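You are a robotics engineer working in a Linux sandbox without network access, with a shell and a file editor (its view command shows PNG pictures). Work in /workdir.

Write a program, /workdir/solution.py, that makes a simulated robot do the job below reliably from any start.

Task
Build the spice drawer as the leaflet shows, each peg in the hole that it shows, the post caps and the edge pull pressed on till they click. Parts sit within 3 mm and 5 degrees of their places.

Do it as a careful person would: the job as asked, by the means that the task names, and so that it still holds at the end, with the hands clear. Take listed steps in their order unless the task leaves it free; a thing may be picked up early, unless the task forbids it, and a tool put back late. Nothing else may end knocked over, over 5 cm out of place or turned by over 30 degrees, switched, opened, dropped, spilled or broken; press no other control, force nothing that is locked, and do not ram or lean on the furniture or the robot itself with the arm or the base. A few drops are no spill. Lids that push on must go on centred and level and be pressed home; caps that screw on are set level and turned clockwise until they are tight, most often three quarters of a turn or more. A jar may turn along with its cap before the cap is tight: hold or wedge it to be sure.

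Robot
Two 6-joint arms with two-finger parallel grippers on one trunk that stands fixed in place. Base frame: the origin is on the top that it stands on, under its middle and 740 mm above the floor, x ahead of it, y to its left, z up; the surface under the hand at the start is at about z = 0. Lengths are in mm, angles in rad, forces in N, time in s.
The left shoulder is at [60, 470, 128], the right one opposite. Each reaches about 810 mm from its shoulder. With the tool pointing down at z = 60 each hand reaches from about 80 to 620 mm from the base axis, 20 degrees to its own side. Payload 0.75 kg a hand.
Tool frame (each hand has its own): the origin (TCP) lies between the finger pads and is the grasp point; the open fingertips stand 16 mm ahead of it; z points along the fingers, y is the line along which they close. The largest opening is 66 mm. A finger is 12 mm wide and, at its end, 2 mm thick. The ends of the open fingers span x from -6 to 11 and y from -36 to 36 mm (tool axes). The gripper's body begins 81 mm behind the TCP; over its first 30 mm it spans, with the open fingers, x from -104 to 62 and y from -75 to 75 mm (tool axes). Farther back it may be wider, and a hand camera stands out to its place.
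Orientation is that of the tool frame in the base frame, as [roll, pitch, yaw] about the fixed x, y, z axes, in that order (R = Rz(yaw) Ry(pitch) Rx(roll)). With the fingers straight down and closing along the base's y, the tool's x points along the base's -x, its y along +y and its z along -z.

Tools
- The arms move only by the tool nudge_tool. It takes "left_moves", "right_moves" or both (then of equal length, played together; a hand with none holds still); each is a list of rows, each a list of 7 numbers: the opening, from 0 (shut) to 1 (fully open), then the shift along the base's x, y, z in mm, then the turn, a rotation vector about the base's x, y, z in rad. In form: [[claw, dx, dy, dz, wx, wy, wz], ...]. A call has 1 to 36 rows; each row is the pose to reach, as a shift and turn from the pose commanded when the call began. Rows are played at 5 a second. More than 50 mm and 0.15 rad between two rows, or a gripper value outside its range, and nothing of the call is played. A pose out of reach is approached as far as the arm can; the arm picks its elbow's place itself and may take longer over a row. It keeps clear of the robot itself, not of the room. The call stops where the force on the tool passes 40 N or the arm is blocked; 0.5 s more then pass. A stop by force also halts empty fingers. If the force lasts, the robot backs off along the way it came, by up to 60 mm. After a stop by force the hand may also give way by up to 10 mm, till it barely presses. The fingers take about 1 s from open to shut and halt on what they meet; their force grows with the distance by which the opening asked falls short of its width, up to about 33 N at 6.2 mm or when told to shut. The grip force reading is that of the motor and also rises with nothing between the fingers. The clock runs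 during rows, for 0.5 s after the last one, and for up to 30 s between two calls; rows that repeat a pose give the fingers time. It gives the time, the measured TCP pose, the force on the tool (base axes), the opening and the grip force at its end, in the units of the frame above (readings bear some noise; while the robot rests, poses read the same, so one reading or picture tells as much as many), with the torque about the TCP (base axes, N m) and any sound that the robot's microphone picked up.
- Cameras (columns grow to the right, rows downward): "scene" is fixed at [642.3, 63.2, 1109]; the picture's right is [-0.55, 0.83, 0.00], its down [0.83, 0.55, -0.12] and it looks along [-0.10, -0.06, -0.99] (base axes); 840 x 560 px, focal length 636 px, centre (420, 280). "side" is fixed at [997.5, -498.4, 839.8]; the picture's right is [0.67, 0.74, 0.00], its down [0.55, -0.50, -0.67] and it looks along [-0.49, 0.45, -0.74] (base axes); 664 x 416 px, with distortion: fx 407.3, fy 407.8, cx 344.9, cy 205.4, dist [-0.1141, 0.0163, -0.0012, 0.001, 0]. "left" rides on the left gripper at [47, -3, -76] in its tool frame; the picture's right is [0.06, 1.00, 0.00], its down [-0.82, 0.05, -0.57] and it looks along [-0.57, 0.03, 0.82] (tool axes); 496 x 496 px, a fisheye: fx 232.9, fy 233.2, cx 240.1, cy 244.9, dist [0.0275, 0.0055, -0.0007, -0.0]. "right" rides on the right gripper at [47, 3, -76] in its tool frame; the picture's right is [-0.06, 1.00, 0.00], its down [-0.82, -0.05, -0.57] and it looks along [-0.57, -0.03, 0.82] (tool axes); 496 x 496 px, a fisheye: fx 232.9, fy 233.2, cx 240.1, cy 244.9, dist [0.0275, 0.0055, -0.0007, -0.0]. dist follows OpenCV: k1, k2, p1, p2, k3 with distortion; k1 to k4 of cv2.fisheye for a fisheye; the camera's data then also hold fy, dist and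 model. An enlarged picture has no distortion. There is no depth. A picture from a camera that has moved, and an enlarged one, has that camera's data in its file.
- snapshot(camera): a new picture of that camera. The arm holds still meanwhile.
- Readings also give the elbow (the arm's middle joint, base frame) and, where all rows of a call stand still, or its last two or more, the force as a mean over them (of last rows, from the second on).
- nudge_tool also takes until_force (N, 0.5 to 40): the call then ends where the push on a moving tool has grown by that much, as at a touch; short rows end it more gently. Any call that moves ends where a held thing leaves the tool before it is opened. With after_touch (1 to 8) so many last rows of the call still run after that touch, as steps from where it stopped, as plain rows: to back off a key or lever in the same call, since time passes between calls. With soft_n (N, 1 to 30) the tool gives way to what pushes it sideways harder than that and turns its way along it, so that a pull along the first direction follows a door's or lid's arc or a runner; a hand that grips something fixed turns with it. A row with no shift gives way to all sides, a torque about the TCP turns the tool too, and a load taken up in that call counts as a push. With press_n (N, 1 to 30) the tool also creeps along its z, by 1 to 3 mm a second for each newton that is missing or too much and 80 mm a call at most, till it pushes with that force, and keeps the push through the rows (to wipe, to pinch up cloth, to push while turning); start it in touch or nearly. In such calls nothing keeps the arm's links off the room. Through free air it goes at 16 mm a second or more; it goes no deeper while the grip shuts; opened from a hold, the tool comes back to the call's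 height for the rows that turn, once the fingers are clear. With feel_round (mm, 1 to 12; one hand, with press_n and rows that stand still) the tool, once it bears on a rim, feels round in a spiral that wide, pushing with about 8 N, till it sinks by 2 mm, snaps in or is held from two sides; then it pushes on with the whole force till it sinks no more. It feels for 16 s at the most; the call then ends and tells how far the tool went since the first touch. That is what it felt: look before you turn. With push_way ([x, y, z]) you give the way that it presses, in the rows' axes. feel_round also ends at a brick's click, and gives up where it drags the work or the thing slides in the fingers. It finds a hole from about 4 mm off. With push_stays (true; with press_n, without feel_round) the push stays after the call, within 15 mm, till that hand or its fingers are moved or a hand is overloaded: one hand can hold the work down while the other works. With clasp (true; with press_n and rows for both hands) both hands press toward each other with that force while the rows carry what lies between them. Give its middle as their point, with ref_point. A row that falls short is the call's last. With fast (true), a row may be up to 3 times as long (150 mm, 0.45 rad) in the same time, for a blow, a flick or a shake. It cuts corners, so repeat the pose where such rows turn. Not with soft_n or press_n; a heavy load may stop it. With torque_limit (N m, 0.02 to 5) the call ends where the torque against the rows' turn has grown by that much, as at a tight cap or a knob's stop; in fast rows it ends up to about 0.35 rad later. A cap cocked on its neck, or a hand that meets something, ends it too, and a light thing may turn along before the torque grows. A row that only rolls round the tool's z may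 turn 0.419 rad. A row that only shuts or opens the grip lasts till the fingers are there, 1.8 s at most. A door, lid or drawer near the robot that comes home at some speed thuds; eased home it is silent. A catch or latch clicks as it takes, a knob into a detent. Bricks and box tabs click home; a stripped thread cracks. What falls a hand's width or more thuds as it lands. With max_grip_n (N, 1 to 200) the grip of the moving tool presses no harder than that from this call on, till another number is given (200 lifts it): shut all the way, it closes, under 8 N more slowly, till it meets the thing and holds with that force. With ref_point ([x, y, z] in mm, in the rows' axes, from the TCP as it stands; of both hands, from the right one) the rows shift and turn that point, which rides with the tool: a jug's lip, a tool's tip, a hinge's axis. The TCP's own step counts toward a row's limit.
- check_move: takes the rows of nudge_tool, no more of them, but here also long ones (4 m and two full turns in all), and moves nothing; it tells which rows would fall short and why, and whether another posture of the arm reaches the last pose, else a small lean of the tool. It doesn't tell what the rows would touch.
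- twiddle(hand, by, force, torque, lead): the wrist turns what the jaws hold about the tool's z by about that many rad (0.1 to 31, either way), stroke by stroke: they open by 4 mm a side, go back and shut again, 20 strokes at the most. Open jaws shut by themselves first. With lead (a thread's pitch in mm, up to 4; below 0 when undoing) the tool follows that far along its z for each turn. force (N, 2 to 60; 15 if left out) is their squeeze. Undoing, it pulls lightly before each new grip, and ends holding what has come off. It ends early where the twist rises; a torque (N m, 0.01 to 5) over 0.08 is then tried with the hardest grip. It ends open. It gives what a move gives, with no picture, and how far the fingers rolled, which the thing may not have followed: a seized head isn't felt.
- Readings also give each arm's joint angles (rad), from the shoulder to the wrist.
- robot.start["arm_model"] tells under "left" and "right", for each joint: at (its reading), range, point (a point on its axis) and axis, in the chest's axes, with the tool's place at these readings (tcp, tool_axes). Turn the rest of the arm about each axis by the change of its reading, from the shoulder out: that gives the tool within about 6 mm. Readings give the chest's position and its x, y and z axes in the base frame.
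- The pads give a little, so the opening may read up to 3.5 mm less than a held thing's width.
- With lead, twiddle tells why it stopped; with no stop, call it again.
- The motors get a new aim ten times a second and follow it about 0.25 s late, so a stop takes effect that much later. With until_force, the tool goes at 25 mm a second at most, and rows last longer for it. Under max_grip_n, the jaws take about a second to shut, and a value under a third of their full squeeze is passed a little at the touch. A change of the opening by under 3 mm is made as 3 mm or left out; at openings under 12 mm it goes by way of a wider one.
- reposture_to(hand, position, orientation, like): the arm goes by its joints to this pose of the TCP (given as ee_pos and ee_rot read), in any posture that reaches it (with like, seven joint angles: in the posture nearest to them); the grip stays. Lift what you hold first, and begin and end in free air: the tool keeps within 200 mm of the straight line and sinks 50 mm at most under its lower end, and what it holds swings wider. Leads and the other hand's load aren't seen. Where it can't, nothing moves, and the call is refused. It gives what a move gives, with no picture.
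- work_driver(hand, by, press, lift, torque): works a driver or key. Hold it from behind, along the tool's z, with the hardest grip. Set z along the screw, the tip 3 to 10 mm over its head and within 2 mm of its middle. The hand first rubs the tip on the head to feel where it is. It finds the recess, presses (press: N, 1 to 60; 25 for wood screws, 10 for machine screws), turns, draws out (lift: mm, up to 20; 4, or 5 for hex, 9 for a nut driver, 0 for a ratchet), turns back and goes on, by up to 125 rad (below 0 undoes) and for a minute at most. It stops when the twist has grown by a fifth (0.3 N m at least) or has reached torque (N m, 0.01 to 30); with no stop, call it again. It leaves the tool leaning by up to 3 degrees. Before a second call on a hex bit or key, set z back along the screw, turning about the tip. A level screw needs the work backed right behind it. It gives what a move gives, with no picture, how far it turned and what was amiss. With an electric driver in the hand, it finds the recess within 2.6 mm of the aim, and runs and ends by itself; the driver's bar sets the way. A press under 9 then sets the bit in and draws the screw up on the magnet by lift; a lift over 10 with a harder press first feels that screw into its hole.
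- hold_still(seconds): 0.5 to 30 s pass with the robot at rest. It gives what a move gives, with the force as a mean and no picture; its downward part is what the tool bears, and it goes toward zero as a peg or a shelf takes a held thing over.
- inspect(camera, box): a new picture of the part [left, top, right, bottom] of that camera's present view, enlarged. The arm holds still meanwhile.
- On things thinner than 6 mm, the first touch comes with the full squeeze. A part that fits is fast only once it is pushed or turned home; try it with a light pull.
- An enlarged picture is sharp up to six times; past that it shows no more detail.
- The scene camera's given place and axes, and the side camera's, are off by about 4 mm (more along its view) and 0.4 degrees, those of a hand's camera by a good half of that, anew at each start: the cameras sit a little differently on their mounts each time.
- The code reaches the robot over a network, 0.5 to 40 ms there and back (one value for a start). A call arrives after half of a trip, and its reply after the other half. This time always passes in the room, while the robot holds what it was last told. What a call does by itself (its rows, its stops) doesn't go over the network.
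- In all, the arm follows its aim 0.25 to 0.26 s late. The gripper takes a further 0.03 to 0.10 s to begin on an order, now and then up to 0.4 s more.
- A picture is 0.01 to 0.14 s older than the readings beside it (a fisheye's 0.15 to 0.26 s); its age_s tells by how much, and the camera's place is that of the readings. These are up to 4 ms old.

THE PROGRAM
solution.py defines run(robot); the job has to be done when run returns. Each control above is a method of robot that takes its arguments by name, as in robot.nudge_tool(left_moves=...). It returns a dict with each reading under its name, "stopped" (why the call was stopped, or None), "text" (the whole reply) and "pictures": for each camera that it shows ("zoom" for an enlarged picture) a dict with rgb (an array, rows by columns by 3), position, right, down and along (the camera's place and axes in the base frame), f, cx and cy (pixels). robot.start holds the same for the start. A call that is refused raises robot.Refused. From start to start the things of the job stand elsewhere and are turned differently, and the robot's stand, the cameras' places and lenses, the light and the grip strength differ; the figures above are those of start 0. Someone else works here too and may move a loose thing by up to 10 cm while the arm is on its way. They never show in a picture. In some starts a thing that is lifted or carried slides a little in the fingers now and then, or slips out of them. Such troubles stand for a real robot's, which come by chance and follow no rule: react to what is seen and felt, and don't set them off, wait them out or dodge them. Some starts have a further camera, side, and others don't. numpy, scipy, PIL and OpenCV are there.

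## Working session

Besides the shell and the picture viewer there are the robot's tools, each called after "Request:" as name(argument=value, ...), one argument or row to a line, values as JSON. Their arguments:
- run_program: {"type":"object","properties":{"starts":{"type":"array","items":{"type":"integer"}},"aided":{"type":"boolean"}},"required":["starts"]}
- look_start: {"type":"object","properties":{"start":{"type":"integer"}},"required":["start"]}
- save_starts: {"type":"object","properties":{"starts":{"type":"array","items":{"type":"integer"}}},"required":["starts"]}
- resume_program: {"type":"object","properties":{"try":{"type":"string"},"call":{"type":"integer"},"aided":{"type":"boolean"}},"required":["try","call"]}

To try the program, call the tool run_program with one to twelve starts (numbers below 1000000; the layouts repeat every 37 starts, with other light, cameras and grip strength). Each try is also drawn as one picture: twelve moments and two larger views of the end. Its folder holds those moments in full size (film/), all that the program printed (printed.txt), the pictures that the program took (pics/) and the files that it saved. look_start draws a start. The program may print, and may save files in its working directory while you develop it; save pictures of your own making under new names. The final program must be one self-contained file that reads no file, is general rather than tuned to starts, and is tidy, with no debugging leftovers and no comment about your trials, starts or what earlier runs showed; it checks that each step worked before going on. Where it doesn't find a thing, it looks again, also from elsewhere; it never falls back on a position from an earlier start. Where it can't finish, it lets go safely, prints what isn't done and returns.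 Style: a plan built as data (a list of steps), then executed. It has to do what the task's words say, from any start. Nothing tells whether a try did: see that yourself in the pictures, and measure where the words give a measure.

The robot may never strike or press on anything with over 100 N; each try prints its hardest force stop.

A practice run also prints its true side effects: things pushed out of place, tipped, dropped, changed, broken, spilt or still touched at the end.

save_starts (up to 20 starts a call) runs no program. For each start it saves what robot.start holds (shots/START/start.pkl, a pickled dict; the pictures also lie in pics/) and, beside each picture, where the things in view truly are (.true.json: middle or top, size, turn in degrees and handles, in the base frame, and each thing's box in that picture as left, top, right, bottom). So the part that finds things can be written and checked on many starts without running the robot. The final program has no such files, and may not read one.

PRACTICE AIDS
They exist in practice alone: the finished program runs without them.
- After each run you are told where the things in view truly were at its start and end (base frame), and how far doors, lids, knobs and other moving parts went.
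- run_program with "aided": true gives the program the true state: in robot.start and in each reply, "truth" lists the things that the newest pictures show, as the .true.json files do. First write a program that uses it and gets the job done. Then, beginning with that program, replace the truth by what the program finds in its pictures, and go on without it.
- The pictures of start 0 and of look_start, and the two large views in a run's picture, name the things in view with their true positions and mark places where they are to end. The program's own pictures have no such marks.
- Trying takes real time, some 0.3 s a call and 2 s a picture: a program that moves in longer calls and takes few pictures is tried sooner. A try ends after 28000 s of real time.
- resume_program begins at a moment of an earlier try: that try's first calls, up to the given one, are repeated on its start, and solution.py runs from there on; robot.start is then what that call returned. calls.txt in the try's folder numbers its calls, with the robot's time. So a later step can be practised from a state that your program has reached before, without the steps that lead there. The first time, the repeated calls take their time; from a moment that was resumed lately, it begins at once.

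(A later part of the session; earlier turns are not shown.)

```bash
cd /workdir && ls && wc -l src/*.py exp/*.py && cat src/geo.py src/cam.py src/shapes.py
```

```text
__pycache__
b.sh
be.sh
dev.py
exp
last
mont.py
pics
py
runs
shots
solution.py
src
start0
v
  165 src/arm.py
   77 src/cam.py
   31 src/find.py
  205 src/fit.py
  141 src/geo.py
  116 src/shapes.py
   82 exp/base.py
   21 exp/e1.py
   14 exp/e2.py
   19 exp/e3.py
   20 exp/e4.py
   27 exp/e5.py
   23 exp/e6.py
   30 exp/e7.py
  971 total
import time

import cv2
import numpy as np
from scipy import ndimage
from scipy.spatial.transform import Rotation

# ---------------------------------------------------------------- poses

UP = np.array([0.0, 0.0, 1.0])
DEG = np.pi / 180


def unit(v):
    v = np.asarray(v, float)
    return v / np.linalg.norm(v)


def turn(vector):
    return cv2.Rodrigues(np.asarray(vector, float))[0]


def turn_vector(R):
    return Rotation.from_matrix(R).as_rotvec()


def rot_x(a):
    return turn([a, 0, 0])


def rot_y(a):
    return turn([0, a, 0])


def rot_z(a):
    return turn([0, 0, a])


def pose(p=(0, 0, 0), R=None):
    T = np.eye(4)
    T[:3, 3] = p
    if R is not None:
        T[:3, :3] = R
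    return T


def flat_pose(x, y, z, yaw):
    return pose((x, y, z), rot_z(yaw))


def inv(T):
    return pose(-T[:3, :3].T @ T[:3, 3], T[:3, :3].T)


def apply(T, points):
    return np.asarray(points, float) @ T[:3, :3].T + T[:3, 3]


def shifted(T, d):
    return pose(T[:3, 3] + d, T[:3, :3])


def small_pose(d):
    return pose(d[:3], turn(d[3:]))


def as_vector(T):
    return np.r_[T[:3, 3], turn_vector(T[:3, :3])]


def yaw_of(T):
    return np.arctan2(T[1, 0], T[0, 0])


def wrap(a, period=2 * np.pi):
    return (a + period / 2) % period - period / 2


def gap(A, B):
    """Distance and angle between two poses."""
    return np.linalg.norm(A[:3, 3] - B[:3, 3]), np.linalg.norm(turn_vector(A[:3, :3].T @ B[:3, :3]))


def blend(A, B, s):
    w = turn_vector(B[:3, :3] @ A[:3, :3].T)
    return pose(A[:3, 3] + s * (B[:3, 3] - A[:3, 3]), turn(s * w) @ A[:3, :3])


def tool_pose(point, heading, pitch, roll=0.0):
    """The tool at a point, leaning from straight down by pitch so that it points along heading."""
    return pose(point, rot_z(heading) @ rot_y(np.pi - pitch) @ rot_z(roll))


# ---------------------------------------------------------------- arm kinematics

SHOULDER = {"left": np.array([60.0, 470.0, 128.0]), "right": np.array([60.0, -470.0, 128.0])}
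UPPER_ARM, FOREARM, HAND_LENGTH, ELBOW_SET = np.hypot(300, 59.55), 300.0, 199.7, np.arctan2(59.55, 300)
JOINT_LOW = np.array([-3.0, -1.75, 0.25, -3.0, -1.78, -3.0])
JOINT_HIGH = np.array([3.0, 1.2, 3.05, 3.0, 2.15, 3.0])


def arm_frames(hand, q):
    """The frames of the six joints and of the tool."""
    waist = pose(SHOULDER[hand], rot_z(q[0]))
    upper = waist @ pose(R=rot_y(q[1] + ELBOW_SET))
    elbow = upper @ pose((0, 0, UPPER_ARM), rot_y(q[2] - ELBOW_SET))
    fore = elbow @ pose((0, 0, FOREARM), rot_z(q[3]))
    wrist = fore @ pose(R=rot_y(q[4]))
    tool = wrist @ pose((0, 0, HAND_LENGTH), rot_z(q[5]))
    return waist, upper, elbow, fore, wrist, tool


def forward(hand, q):
    return arm_frames(hand, q)[-1]


def stretch(hand, T):
    """Distance from the shoulder to the wrist with the tool at T."""
    return np.linalg.norm(T[:3, 3] - HAND_LENGTH * T[:3, 2] - SHOULDER[hand])


def joints(hand, T, like=(0, 0, 0, 0, 1, 0)):
    """Joint angles for a tool pose, with the wrist as in like; a pose too far away gives the straight arm."""
    d = T[:3, 3] - HAND_LENGTH * T[:3, 2] - SHOULDER[hand]
    waist = np.arctan2(d[1], d[0])
    bend = np.arccos(np.clip((d @ d - UPPER_ARM ** 2 - FOREARM ** 2) / (2 * UPPER_ARM * FOREARM), -1, 1))
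    upper = np.arctan2(np.hypot(d[0], d[1]), d[2]) - np.arctan2(FOREARM * np.sin(bend), UPPER_ARM + FOREARM * np.cos(bend))
    W = (rot_z(waist) @ rot_y(upper + bend)).T @ T[:3, :3]
    wrist = np.array([np.arctan2(W[1, 2], W[0, 2]), np.arccos(np.clip(W[2, 2], -1, 1)), np.arctan2(W[2, 1], -W[2, 0])])
    flipped = wrap(wrist * [1, -1, 1] + [np.pi, 0, np.pi])
    if np.abs(flipped - like[3:]).sum() < np.abs(wrist - like[3:]).sum():
        wrist = flipped
    return np.r_[waist, upper - ELBOW_SET, bend + ELBOW_SET, wrist]


def jacobian(hand, q):
    """Shift and turn of the tool, in base axes, for each joint."""
    frames = arm_frames(hand, q)
    tip = frames[-1][:3, 3]
    axes = [F[:3, k] for F, k in zip(frames, (2, 1, 1, 2, 1, 2))]
    return np.array([np.r_[np.cross(a, tip - F[:3, 3]), a] for a, F in zip(axes, frames)]).T


# ---------------------------------------------------------------- pictures

class View:
    """One picture with its lens; T is the pose given for its camera (x right, y down, z ahead)."""

    def __init__(self, picture):
        self.rgb = np.ascontiguousarray(picture["rgb"][..., :3])
        self.f, self.cx, self.cy = picture["f"], picture["cx"], picture["cy"]
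        self.fy = picture.get("fy", self.f)
        self.fisheye = picture.get("model") == "fisheye"
        self.dist = np.asarray(picture["dist"], float) if "dist" in picture else None
        u, _, vt = np.linalg.svd(np.array([picture[k] for k in ("right", "down", "along")], float).T)
        self.T = pose(picture["position"], u @ vt)
        self.height, self.width = self.rgb.shape[:2]
        self._smooth = {}

    def project(self, X):
        """Pixel indices of points given in the camera's frame."""
        X = np.asarray(X, float)
        if self.fisheye:
            r = np.maximum(np.hypot(X[..., 0], X[..., 1]), 1e-9)
            a = np.arctan2(r, X[..., 2])
            k = self.dist
            s = a * (1 + a ** 2 * (k[0] + a ** 2 * (k[1] + a ** 2 * (k[2] + a ** 2 * k[3])))) / r
            x, y = X[..., 0] * s, X[..., 1] * s
        else:
            z = np.maximum(X[..., 2], 1e-3)
            x, y = X[..., 0] / z, X[..., 1] / z
            if self.dist is not None:
                k1, k2, p1, p2, k3 = self.dist
                r2 = np.minimum(x * x + y * y, 2.0)
                s = 1 + r2 * (k1 + r2 * (k2 + r2 * k3))
                x, y = x * s + 2 * p1 * x * y + p2 * (r2 + 2 * x * x), y * s + p1 * (r2 + 2 * y * y) + 2 * p2 * x * y
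        return np.stack([self.f * x + self.cx - 0.5, self.fy * y + self.cy - 0.5], -1)

    def rays(self, uv):
        """Directions, in the camera's frame, of pixel indices."""
        uv = np.asarray(uv, float)
        x, y = (uv[..., 0] + 0.5 - self.cx) / self.f, (uv[..., 1] + 0.5 - self.cy) / self.fy
        if not self.fisheye:
            return np.stack([x, y, np.ones_like(x)], -1)
        r = np.maximum(np.hypot(x, y), 1e-9)
        a, k = r.copy(), self.dist
        for _ in range(6):
            a = r / (1 + a ** 2 * (k[0] + a ** 2 * (k[1] + a ** 2 * (k[2] + a ** 2 * k[3]))))
        return np.stack([x / r * np.sin(a), y / r * np.sin(a), np.cos(a)], -1)

    def inside(self, uv, margin=0):
        ok = ((uv[..., 0] >= margin) & (uv[..., 0] <= self.width - 1 - margin)
              & (uv[..., 1] >= margin) & (uv[..., 1] <= self.height - 1 - margin))
        if self.fisheye:
            ok &= np.hypot(uv[..., 0] - self.cx, uv[..., 1] - self.cy) < 1.04 * self.f - margin
        return ok

    def smooth(self, sigma):
        """The picture blurred, on a scale on which steps in dark and in light parts weigh alike."""
        if sigma not in self._smooth:
            self._smooth[sigma] = cv2.GaussianBlur(np.log(self.rgb.astype(np.float32) + 25), (0, 0), sigma)
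        return self._smooth[sigma]


def sample(image, uv):
    """Values of an image at pixel indices of any shape."""
    flat = np.asarray(uv, np.float32).reshape(-1, 2)
    count = len(flat)
    flat = np.vstack([flat, np.zeros((-count % 512 or (512 if count == 0 else 0), 2), np.float32)]).reshape(-1, 512, 2)
    out = cv2.remap(image, flat, None, cv2.INTER_LINEAR, borderMode=cv2.BORDER_REPLICATE)
    return out.reshape((-1,) + image.shape[2:])[:count].reshape(np.shape(uv)[:-1] + image.shape[2:])


def plan_view(view, camera, frame, xs, ys, z=0.0):
    """The plane at height z of a frame as a map: rows follow xs, columns follow ys."""
    grid = np.stack(np.broadcast_arrays(xs[:, None], ys[None, :], z), -1)
    uv = view.project(apply(inv(camera) @ frame, grid))
    return sample(view.rgb, uv), view.inside(uv)


# ---------------------------------------------------------------- shapes

def box(x0, x1, y0, y1, z0, z1):
    return [[min(x0, x1), min(y0, y1), min(z0, z1)], [max(x0, x1), max(y0, y1), max(z0, z1)]]


def square(half, z0, z1, x=0.0, y=0.0):
    return box(x - half, x + half, y - half, y + half, z0, z1)


class Shape:
    """A solid of boxes and upright rods (radius, z0, z1), with round (x, y, z, r) and square (x, y, z, half) holes."""

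    def __init__(self, boxes=(), rods=(), round_holes=(), square_holes=(), spacing=1.0, floor=-np.inf):
        self.boxes, self.rods, self.spacing = np.array(boxes, float).reshape(-1, 2, 3), list(rods), spacing
        self.floor = floor
        parts = [self._box_edges()]
        for x, y, z, r in list(round_holes) + [(0, 0, z, r) for r, z0, z1 in rods for z in (z0, z1)]:
            a = np.arange(0, 2 * np.pi, min(spacing / r, 0.4))
            parts.append((np.c_[x + r * np.cos(a), y + r * np.sin(a), z + 0 * a], np.c_[-np.sin(a), np.cos(a), 0 * a]))
        for x, y, z, h in square_holes:
            t = np.linspace(-0.8 * h, 0.8 * h, max(5, int(2 * h / spacing)))
            for k in range(4):
                R = rot_z(k * np.pi / 2)
                parts.append((np.c_[t, h + 0 * t, 0 * t] @ R.T + [x, y, z], np.tile(R[:, 0], (len(t), 1))))
        P, D = (np.vstack(p) for p in zip(*parts))
        self.points, self.directions = P[P[:, 2] > floor], D[P[:, 2] > floor]
        hull = list(self.boxes) + [square(r, z0, z1) for r, z0, z1 in rods]
        self.bounds = np.array([np.min(hull, (0, 1)), np.max(hull, (0, 1))])

    def contains(self, P, margin=0.0):
        inside = ((P[:, None] > self.boxes[:, 0] - margin) & (P[:, None] < self.boxes[:, 1] + margin)).all(2).any(1)
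        for r, z0, z1 in self.rods:
            inside |= (np.hypot(P[:, 0], P[:, 1]) < r + margin) & (P[:, 2] > z0 - margin) & (P[:, 2] < z1 + margin)
        return inside

    def _box_edges(self):
        points, directions, E = [np.zeros((0, 3))], [np.zeros((0, 3))], np.eye(3)
        for corners in self.boxes:
            for k in range(3):
                i, j = (k + 1) % 3, (k + 2) % 3
                count = max(1, int((corners[1, k] - corners[0, k]) / self.spacing))
                t = corners[0, k] + (np.arange(count) + 0.5) / count * (corners[1, k] - corners[0, k])
                for a in corners[:, i]:
                    for b in corners[:, j]:
                        P = t[:, None] * E[k] + a * E[i] + b * E[j]
                        filled = sum(self.contains(P + 0.02 * (s * E[i] + u * E[j])).astype(int) for s in (-1, 1) for u in (-1, 1))
                        points.append(P[filled == 1])
                        directions.append(np.tile(E[k], ((filled == 1).sum(), 1)))
        return np.vstack(points), np.vstack(directions)

    def edges(self, eye):
        """Points on the edges, and on the rods' outlines as seen from eye, with their directions."""
        P, D = [self.points], [self.directions]
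        for r, z0, z1 in self.rods:
            z = np.arange(max(z0, self.floor) + 0.5, z1, self.spacing)
            spread = np.arccos(min(1.0, r / max(np.hypot(eye[0], eye[1]), 1e-6)))
            for a in np.arctan2(eye[1], eye[0]) + np.array([-spread, spread]):
                P.append(np.c_[r * np.cos(a) + 0 * z, r * np.sin(a) + 0 * z, z])
                D.append(np.tile(UP, (len(z), 1)))
        return np.vstack(P), np.vstack(D)

    def hides(self, eye, P):
        """Which points the shape hides from eye."""
        d = P - eye
        d[np.abs(d) < 1e-9] = 1e-9
        hidden = np.zeros(len(P), bool)

        def crosses(boxes, d):
            a, b = (boxes[None, :, 0] + 0.03 - eye) / d[:, None], (boxes[None, :, 1] - 0.03 - eye) / d[:, None]
            return (np.maximum(np.minimum(a, b).max(2), 0) < np.minimum(np.maximum(a, b).min(2), 1)).any(1)

        near = crosses(self.bounds[None], d)
        d = d[near]
        if len(d):
            hit = crosses(self.boxes, d) if len(self.boxes) else np.zeros(len(d), bool)
            for r, z0, z1 in self.rods:
                a, b = (d[:, :2] ** 2).sum(1), d[:, :2] @ eye[:2]
                root = np.sqrt(np.maximum(b * b - a * (eye[:2] @ eye[:2] - (r - 0.05) ** 2), 0))
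                s, u = (z0 + 0.03 - eye[2]) / d[:, 2], (z1 - 0.03 - eye[2]) / d[:, 2]
                hit |= np.maximum((-b - root) / a, np.maximum(np.minimum(s, u), 0)) < np.minimum((-b + root) / a, np.minimum(np.maximum(s, u), 1))
            hidden[near] = hit
        return hidden


def panel(length, height, ribs=()):
    return Shape([box(-length / 2, length / 2, -3, 3, 0, height)] + rib_pairs(ribs, 3))


def rib_pairs(places, face):
    return [box(x + d - 2, x + d + 2, face, face + 5, 0, RIB_HEIGHT) for x in places for d in (-5.5, 5.5)]


def finger_shape(width):
    """The two fingers at an opening, in the tool's frame."""
    steps = [(16, 4, -6, 7, 4), (4, -10, -8, 11, 9), (-10, -25, -11, 16, 15), (-25, -45, -15, 22, 22), (-45, -81, -21, 36, 27)]
    return Shape([box(x0, x1, s * (width / 2 + 0.8), s * (width / 2 + thick), z0, z1) for z0, z1, x0, x1, thick in steps for s in (-1, 1)], spacing=50)


RIB_HEIGHT, POST_HEIGHT, WALL_HEIGHT, DIVIDER_HEIGHT = 52.0, 80.0, 70.0, 54.0
SOCKETS = [(x, y) for x in (-108, 108) for y in (-128, 128)]
HOLES = [(x, y) for x in (-66, -22, 22, 66) for y in (30, 64, 98)]
BOTTOM = Shape([box(-120, 120, -140, 140, -14, 0)], round_holes=[(x, y, 0, 4.75) for x, y in HOLES],
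               square_holes=[(x, y, 0, 6.3) for x, y in SOCKETS], floor=-0.5)
TRAY = Shape([box(-135, 135, -110, 110, -14, 0)], round_holes=[(-30, y, 0, 4.75) for y in (-81, -27, 27, 81)], floor=-0.5)
PEG = Shape(rods=[(9, 0, 53.7), (7.6, 53.7, 55), (4.5, -11.6, 0)], spacing=0.5)
POST = Shape([box(-5, 11, -11, 5, 0, 80), box(-11, -5, -11, -3.5, 0, 80), box(-11, -3.5, 3.5, 11, 0, 80), box(3.5, 11, 5, 11, 0, 80),
              square(5.7, -13.7, 0)], spacing=0.5)
CAP = Shape([square(13.8, -7.8, 3.8)], spacing=0.5)
PULL = Shape([box(-11.4, 30.6, -40, 40, 0, 2.5), box(-11.4, -8.4, -40, 40, -9, 0), box(8.4, 11.4, -40, 40, -9, 0), box(27.6, 30.6, -40, 40, -5, 0)], spacing=0.5)
FRONT = Shape([box(-116.5, 116.5, -8, 8, 0, 67.5), box(-116.5, -41, -8, 8, 67.5, 70), box(41, 116.5, -8, 8, 67.5, 70),
               box(-122.5, 122.5, -3, 3, 0, 66)] + rib_pairs([0], 8))
BACK, RIBBED, PLAIN = panel(245, 70, [0]), panel(205, 70, [-35, 35]), panel(205, 70)
LONG, SHORT = panel(204, 54, [-37.5, 32.5]), panel(121, 54)
```

```bash
cd /workdir && cat src/fit.py src/find.py
```

```text
# ---------------------------------------------------------------- fitting shapes to pictures

class Body:
    """A shape at a pose. sigma, if given, frees the pose in a fit: its spread along and about the axes of pivot."""

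    def __init__(self, shape, T, sigma=None, used=True, pivot=np.eye(4), riding=False):
        self.shape, self.T, self.used, self.pivot, self.riding = shape, T.copy(), used, pivot, riding
        self.sigma = None if sigma is None else np.r_[sigma[:3], np.array(sigma[3:]) * DEG]
        self.score, self.count, self.spread = 0.0, 0, None

    def moved(self, d):
        return self.T @ self.pivot @ small_pose(d) @ inv(self.pivot)

    def offset(self, start):
        return as_vector(inv(start @ self.pivot) @ self.T @ self.pivot)


class Sight:
    """Pictures from one camera pose and the bodies in them. A riding body's pose is in the camera's frame."""

    def __init__(self, views, camera, bodies):
        self.views, self.camera, self.bodies = views, camera, bodies

    def in_camera(self, body):
        return body.T if body.riding else inv(self.camera.T) @ body.T

    def outline(self, body, view, spacing=4.0):
        """The body's edge points that this view should show, and their directions, in the body's frame."""
        C = self.in_camera(body)
        P, D = body.shape.edges(inv(C)[:3, 3])
        X = apply(C, P)
        uv = view.project(X)
        along = np.linalg.norm(view.project(X + 0.5 * D @ C[:3, :3].T) - uv, axis=1) * 2
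        keep = view.inside(uv, 4) & (X[:, 2] > 10) & (along * np.linalg.norm(X, axis=1) > 0.15 * view.f)
        keep &= (np.arange(len(P)) * 0.618034) % 1 < along * body.shape.spacing / spacing
        P, D, X = P[keep], D[keep], X[keep]
        seen = np.ones(len(P), bool)
        for other in self.bodies:
            B = inv(self.in_camera(other))
            if seen.any():
                seen[seen] = ~other.shape.hides(B[:3, 3], apply(B, X[seen]))
        return P[seen], D[seen]

    def normals(self, body, view, P, D):
        C = self.in_camera(body)
        X = apply(C, P)
        uv = view.project(X)
        t = view.project(X + 0.2 * D @ C[:3, :3].T) - uv
        t /= np.maximum(np.linalg.norm(t, axis=1, keepdims=True), 1e-9)
        return X, uv, np.c_[-t[:, 1], t[:, 0]]

    @staticmethod
    def steps(view, uv, n, reach):
        """For each point the three clearest steps in colour across its edge: offsets in pixels and strengths."""
        s = np.arange(-reach - 2, reach + 2.1, 0.5 if reach < 5 else 1.0)
        t = np.c_[n[:, 1], -n[:, 0]]
        at = uv[:, None, None] + s[None, :, None, None] * n[:, None, None] + np.array([-2, 0, 2])[None, None, :, None] * t[:, None, None]
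        profile = sample(view.smooth(0.9), at).mean(2)
        k = int(round(1 / (s[1] - s[0])))
        g = np.linalg.norm(profile[:, 2 * k:] - profile[:, :-2 * k], axis=2)
        a, b, c = g[:, :-2], g[:, 1:-1], g[:, 2:]
        peak = np.where((b > a) & (b >= c), b, 0)
        place = s[k + 1:-k - 1] + (s[1] - s[0]) * 0.5 * (a - c) / np.minimum(a - 2 * b + c, -1e-9) * (peak > 0)
        best = np.argsort(-peak, 1)[:, :3]
        return np.take_along_axis(place, best, 1), np.take_along_axis(peak, best, 1)

    def refine(self, reaches=(10, 6, 3, 2), starts=None):
        """Moves the free poses till the edges lie on the steps in the pictures; gives the share that does."""
        free = [b for b in [self.camera] + self.bodies if b.sigma is not None]
        starts = starts or [b.T.copy() for b in free]
        slot = {id(b): slice(6 * i, 6 * i + 6) for i, b in enumerate(free)}
        used = [b for b in self.bodies if b.used]
        prior = np.concatenate([1 / b.sigma ** 2 for b in free]) if free else np.zeros(0)
        H = np.diag(prior)
        for reach in reaches:
            matches = []
            for body in used:
                for view in self.views:
                    P, D = self.outline(body, view)
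                    if len(P):
                        _, uv, n = self.normals(body, view, P, D)
                        matches.append((body, view, P, uv, n) + self.steps(view, uv, n, reach))
            for width in (0.6 * reach, 0.45 * reach, 0.35 * reach) if free else ():
                H = np.diag(prior)
                g = -prior * np.concatenate([b.offset(s) for b, s in zip(free, starts)])
                for body, view, P, uv, n, place, strength in matches:
                    C = self.in_camera(body)
                    X = apply(C, P)
                    now = view.project(X)
                    miss = place - ((now - uv) * n).sum(1)[:, None]
                    like = np.clip((strength - FAINT) / (CLEAR - FAINT), 0, 1) * (1 + np.minimum(strength, 0.3)) / (1 + (miss / width) ** 2) ** 2
                    pick = like.argmax(1)[:, None]
                    w, r = np.take_along_axis(like, pick, 1)[:, 0] / EDGE_NOISE ** 2, np.take_along_axis(miss, pick, 1)[:, 0]
                    G = np.stack([((view.project(X + 0.05 * e) - now) * n).sum(1) / 0.05 for e in np.eye(3)], 1)
                    J = np.zeros((len(P), len(prior)))
                    if id(body) in slot:
                        A = G @ (C @ body.pivot)[:3, :3]
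                        J[:, slot[id(body)]] = np.c_[A, np.cross(apply(inv(body.pivot), P), A)]
                    if id(self.camera) in slot and not body.riding:
                        J[:, slot[id(self.camera)]] = -np.c_[G, np.cross(X, G)]
                    H += (J.T * w) @ J
                    g += (J.T * w) @ r
                step = np.linalg.solve(H, g)
                for b in free:
                    b.T = b.moved(step[slot[id(b)]])
        covariance = np.linalg.inv(H) if free else None
        for b in free:
            b.spread = covariance[slot[id(b)], slot[id(b)]]
        return self.rate()

    def rate(self):
        """Gives each body the share of its edge points that lie on a step, and returns that share over all."""
        good = total = 0
        for body in self.bodies:
            hits = np.zeros(0)
            for view in self.views if body.used else ():
                P, D = self.outline(body, view)
                if len(P):
                    place, strength = self.steps(view, *self.normals(body, view, P, D)[1:], 3)
                    hits = np.r_[hits, (np.clip((strength - FAINT) / (CLEAR - FAINT), 0, 1) * np.exp(-(place / 1.5) ** 2)).max(1)]
            body.score, body.count = (hits.mean() if len(hits) else 0.0), len(hits)
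            good, total = good + hits.sum(), total + len(hits)
        return good / max(total, 1)

    def search(self, mover, offsets, view, bodies, slack=2, keep=3, apart=1.0):
        """The few poses of mover, out of many offsets from its pose, at which the bodies' edges lie best on the picture's."""
        X, bins = [], []
        for body in bodies:
            P, D = self.outline(body, view, 6.0)
            x, _, n = self.normals(body, view, P, D)
            X.append(x)
            bins.append(np.round(np.arctan2(n[:, 1], n[:, 0]) / (np.pi / 8)).astype(int) % 8)
        X, bins = np.vstack(X), np.concatenate(bins)
        if len(X) < 8:
            return []
        some = np.linspace(0, len(X) - 1, min(len(X), 260)).astype(int)
        X, bins, maps = X[some], bins[some], edge_maps(view, slack)
        R, t = Rotation.from_rotvec(offsets[:, 3:]).as_matrix(), offsets[:, :3]
        F = mover.pivot if mover is self.camera else self.in_camera(mover) @ mover.pivot
        Y = apply(inv(F), X)
        score = np.zeros(len(offsets))
        for i in range(0, len(offsets), 1500):
            r, d = R[i:i + 1500], t[i:i + 1500, None]
            Z = (Y - d) @ r if mover is self.camera else Y @ r.transpose(0, 2, 1) + d
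            uv = np.round(view.project(apply(F, Z))).astype(int)
            value = maps[bins, np.clip(uv[..., 1], 0, view.height - 1), np.clip(uv[..., 0], 0, view.width - 1)]
            score[i:i + 1500] = np.where(view.inside(uv), value, 0.15).mean(1)
        scale = np.maximum(np.abs(offsets).max(0), 1e-9)
        score *= 1 - 0.08 * ((offsets / scale) ** 2).max(1)
        found, centre = [], view.project(X[::10])
        for i in np.argsort(-score)[:300]:
            Z = (Y[::10] - t[i]) @ R[i] if mover is self.camera else Y[::10] @ R[i].T + t[i]
            flow = view.project(apply(F, Z)) - centre
            if all(np.abs(flow - other).max() > apart * (3 * slack + 2) for _, other in found):
                found.append((mover.moved(offsets[i]), flow))
                if len(found) == keep:
                    break
        return [T for T, _ in found]

    def best_of(self, mover, poses, reaches=(8, 4, 2), judge=None):
        """Refines from each of the poses for mover and keeps the best outcome."""
        free = [b for b in [self.camera] + self.bodies if b.sigma is not None]
        starts, best = [b.T.copy() for b in free], None
        for T in poses or [mover.T]:
            for b, s in zip(free, starts):
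                b.T = s.copy()
            mover.T = T.copy()
            share = self.refine(reaches, starts)
            share = judge() if judge else share
            if best is None or share > best[0]:
                best = share, [(b.T, b.spread) for b in free]
        for b, (T, spread) in zip(free, best[1]):
            b.T, b.spread = T, spread
        self.rate()
        return best[0]


FAINT, CLEAR, EDGE_NOISE = 0.02, 0.07, 2.0


def edge_maps(view, slack):
    """For eight directions, how clear an edge facing that way is within slack pixels of each pixel."""
    key = ("edges", slack)
    if key not in view._smooth:
        image = view.smooth(1.1)
        gx, gy = cv2.Sobel(image, cv2.CV_32F, 1, 0, ksize=1), cv2.Sobel(image, cv2.CV_32F, 0, 1, ksize=1)
        xx, xy, yy = (gx * gx).sum(2), (gx * gy).sum(2), (gy * gy).sum(2)
        disc = cv2.getStructuringElement(cv2.MORPH_ELLIPSE, (2 * slack + 1, 2 * slack + 1))
        maps = []
        for a in np.arange(8) * np.pi / 8:
            c, s = np.float32(np.cos(a)), np.float32(np.sin(a))
            across = np.sqrt(np.maximum(c * c * xx + 2 * c * s * xy + s * s * yy, 0))
            along = np.sqrt(np.maximum(s * s * xx - 2 * c * s * xy + c * c * yy, 0))
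            clear = np.clip((across - 2 * along - FAINT) / (1.5 * CLEAR), 0, 1)
            maps.append(cv2.GaussianBlur(cv2.dilate(clear, disc), (0, 0), 0.4 * slack + 0.3))
        view._smooth[key] = np.array(maps)
    return view._smooth[key]


def offset_grid(*axes):
    """All offsets on a grid; each axis is 0 or (reach, step), in mm for the first three and degrees for the rest."""
    ticks = [np.zeros(1) if a == 0 else np.arange(-np.ceil(a[0] / a[1]), np.ceil(a[0] / a[1]) + 0.5) * a[1] for a in axes]
    return np.stack(np.meshgrid(*ticks), -1).reshape(-1, 6) * [1, 1, 1, DEG, DEG, DEG]


# ---------------------------------------------------------------- finding things in the scene camera

BOARD_TOP = 22.0


def dark_spots(view, camera, xs, ys, z, size):
    """A map of the plane at height z that tells how much darker than their surroundings small spots are."""
    plan, seen = plan_view(view, camera, np.eye(4), xs, ys, z)
    grey = np.log(plan.sum(2, dtype=np.float32) + 60)
    disc = cv2.getStructuringElement(cv2.MORPH_ELLIPSE, (size, size))
    return np.clip(cv2.GaussianBlur(cv2.morphologyEx(grey, cv2.MORPH_BLACKHAT, disc), (0, 0), 1.0), 0, 0.35) * seen


def spot_board(view, camera):
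    """The rough pose of the drawer bottom, from its pattern of holes, and how well that pattern shows."""
    xs, ys = np.arange(50, 900, 2.0), np.arange(-600, 600, 2.0)
    spots = dark_spots(view, camera, xs, ys, BOARD_TOP, 11)
    between = [(x + 22, y) for x, y in HOLES] + [(x, y - 17) for x, y in HOLES]
    marks = [(x, y, 1.0) for x, y in HOLES] + [(x, y, 1.5) for x, y in SOCKETS] + [(x, y, -0.6) for x, y in between]
    best, m = (-1.0, None), 90
    for yaw in np.arange(-60, 61, 1.5) * DEG:
        score = np.zeros((len(xs) - 2 * m, len(ys) - 2 * m), np.float32)
        for x, y, weight in marks:
            i, j = np.round(rot_z(yaw)[:2, :2] @ [x, y] / 2).astype(int) + m
            score += weight * spots[i:i + score.shape[0], j:j + score.shape[1]]
        i, j = np.unravel_index(score.argmax(), score.shape)
        if score[i, j] > best[0]:
            best = score[i, j], flat_pose(xs[i + m], ys[j + m], BOARD_TOP, yaw)
    return best[1], best[0] / (18 * 0.35)
```

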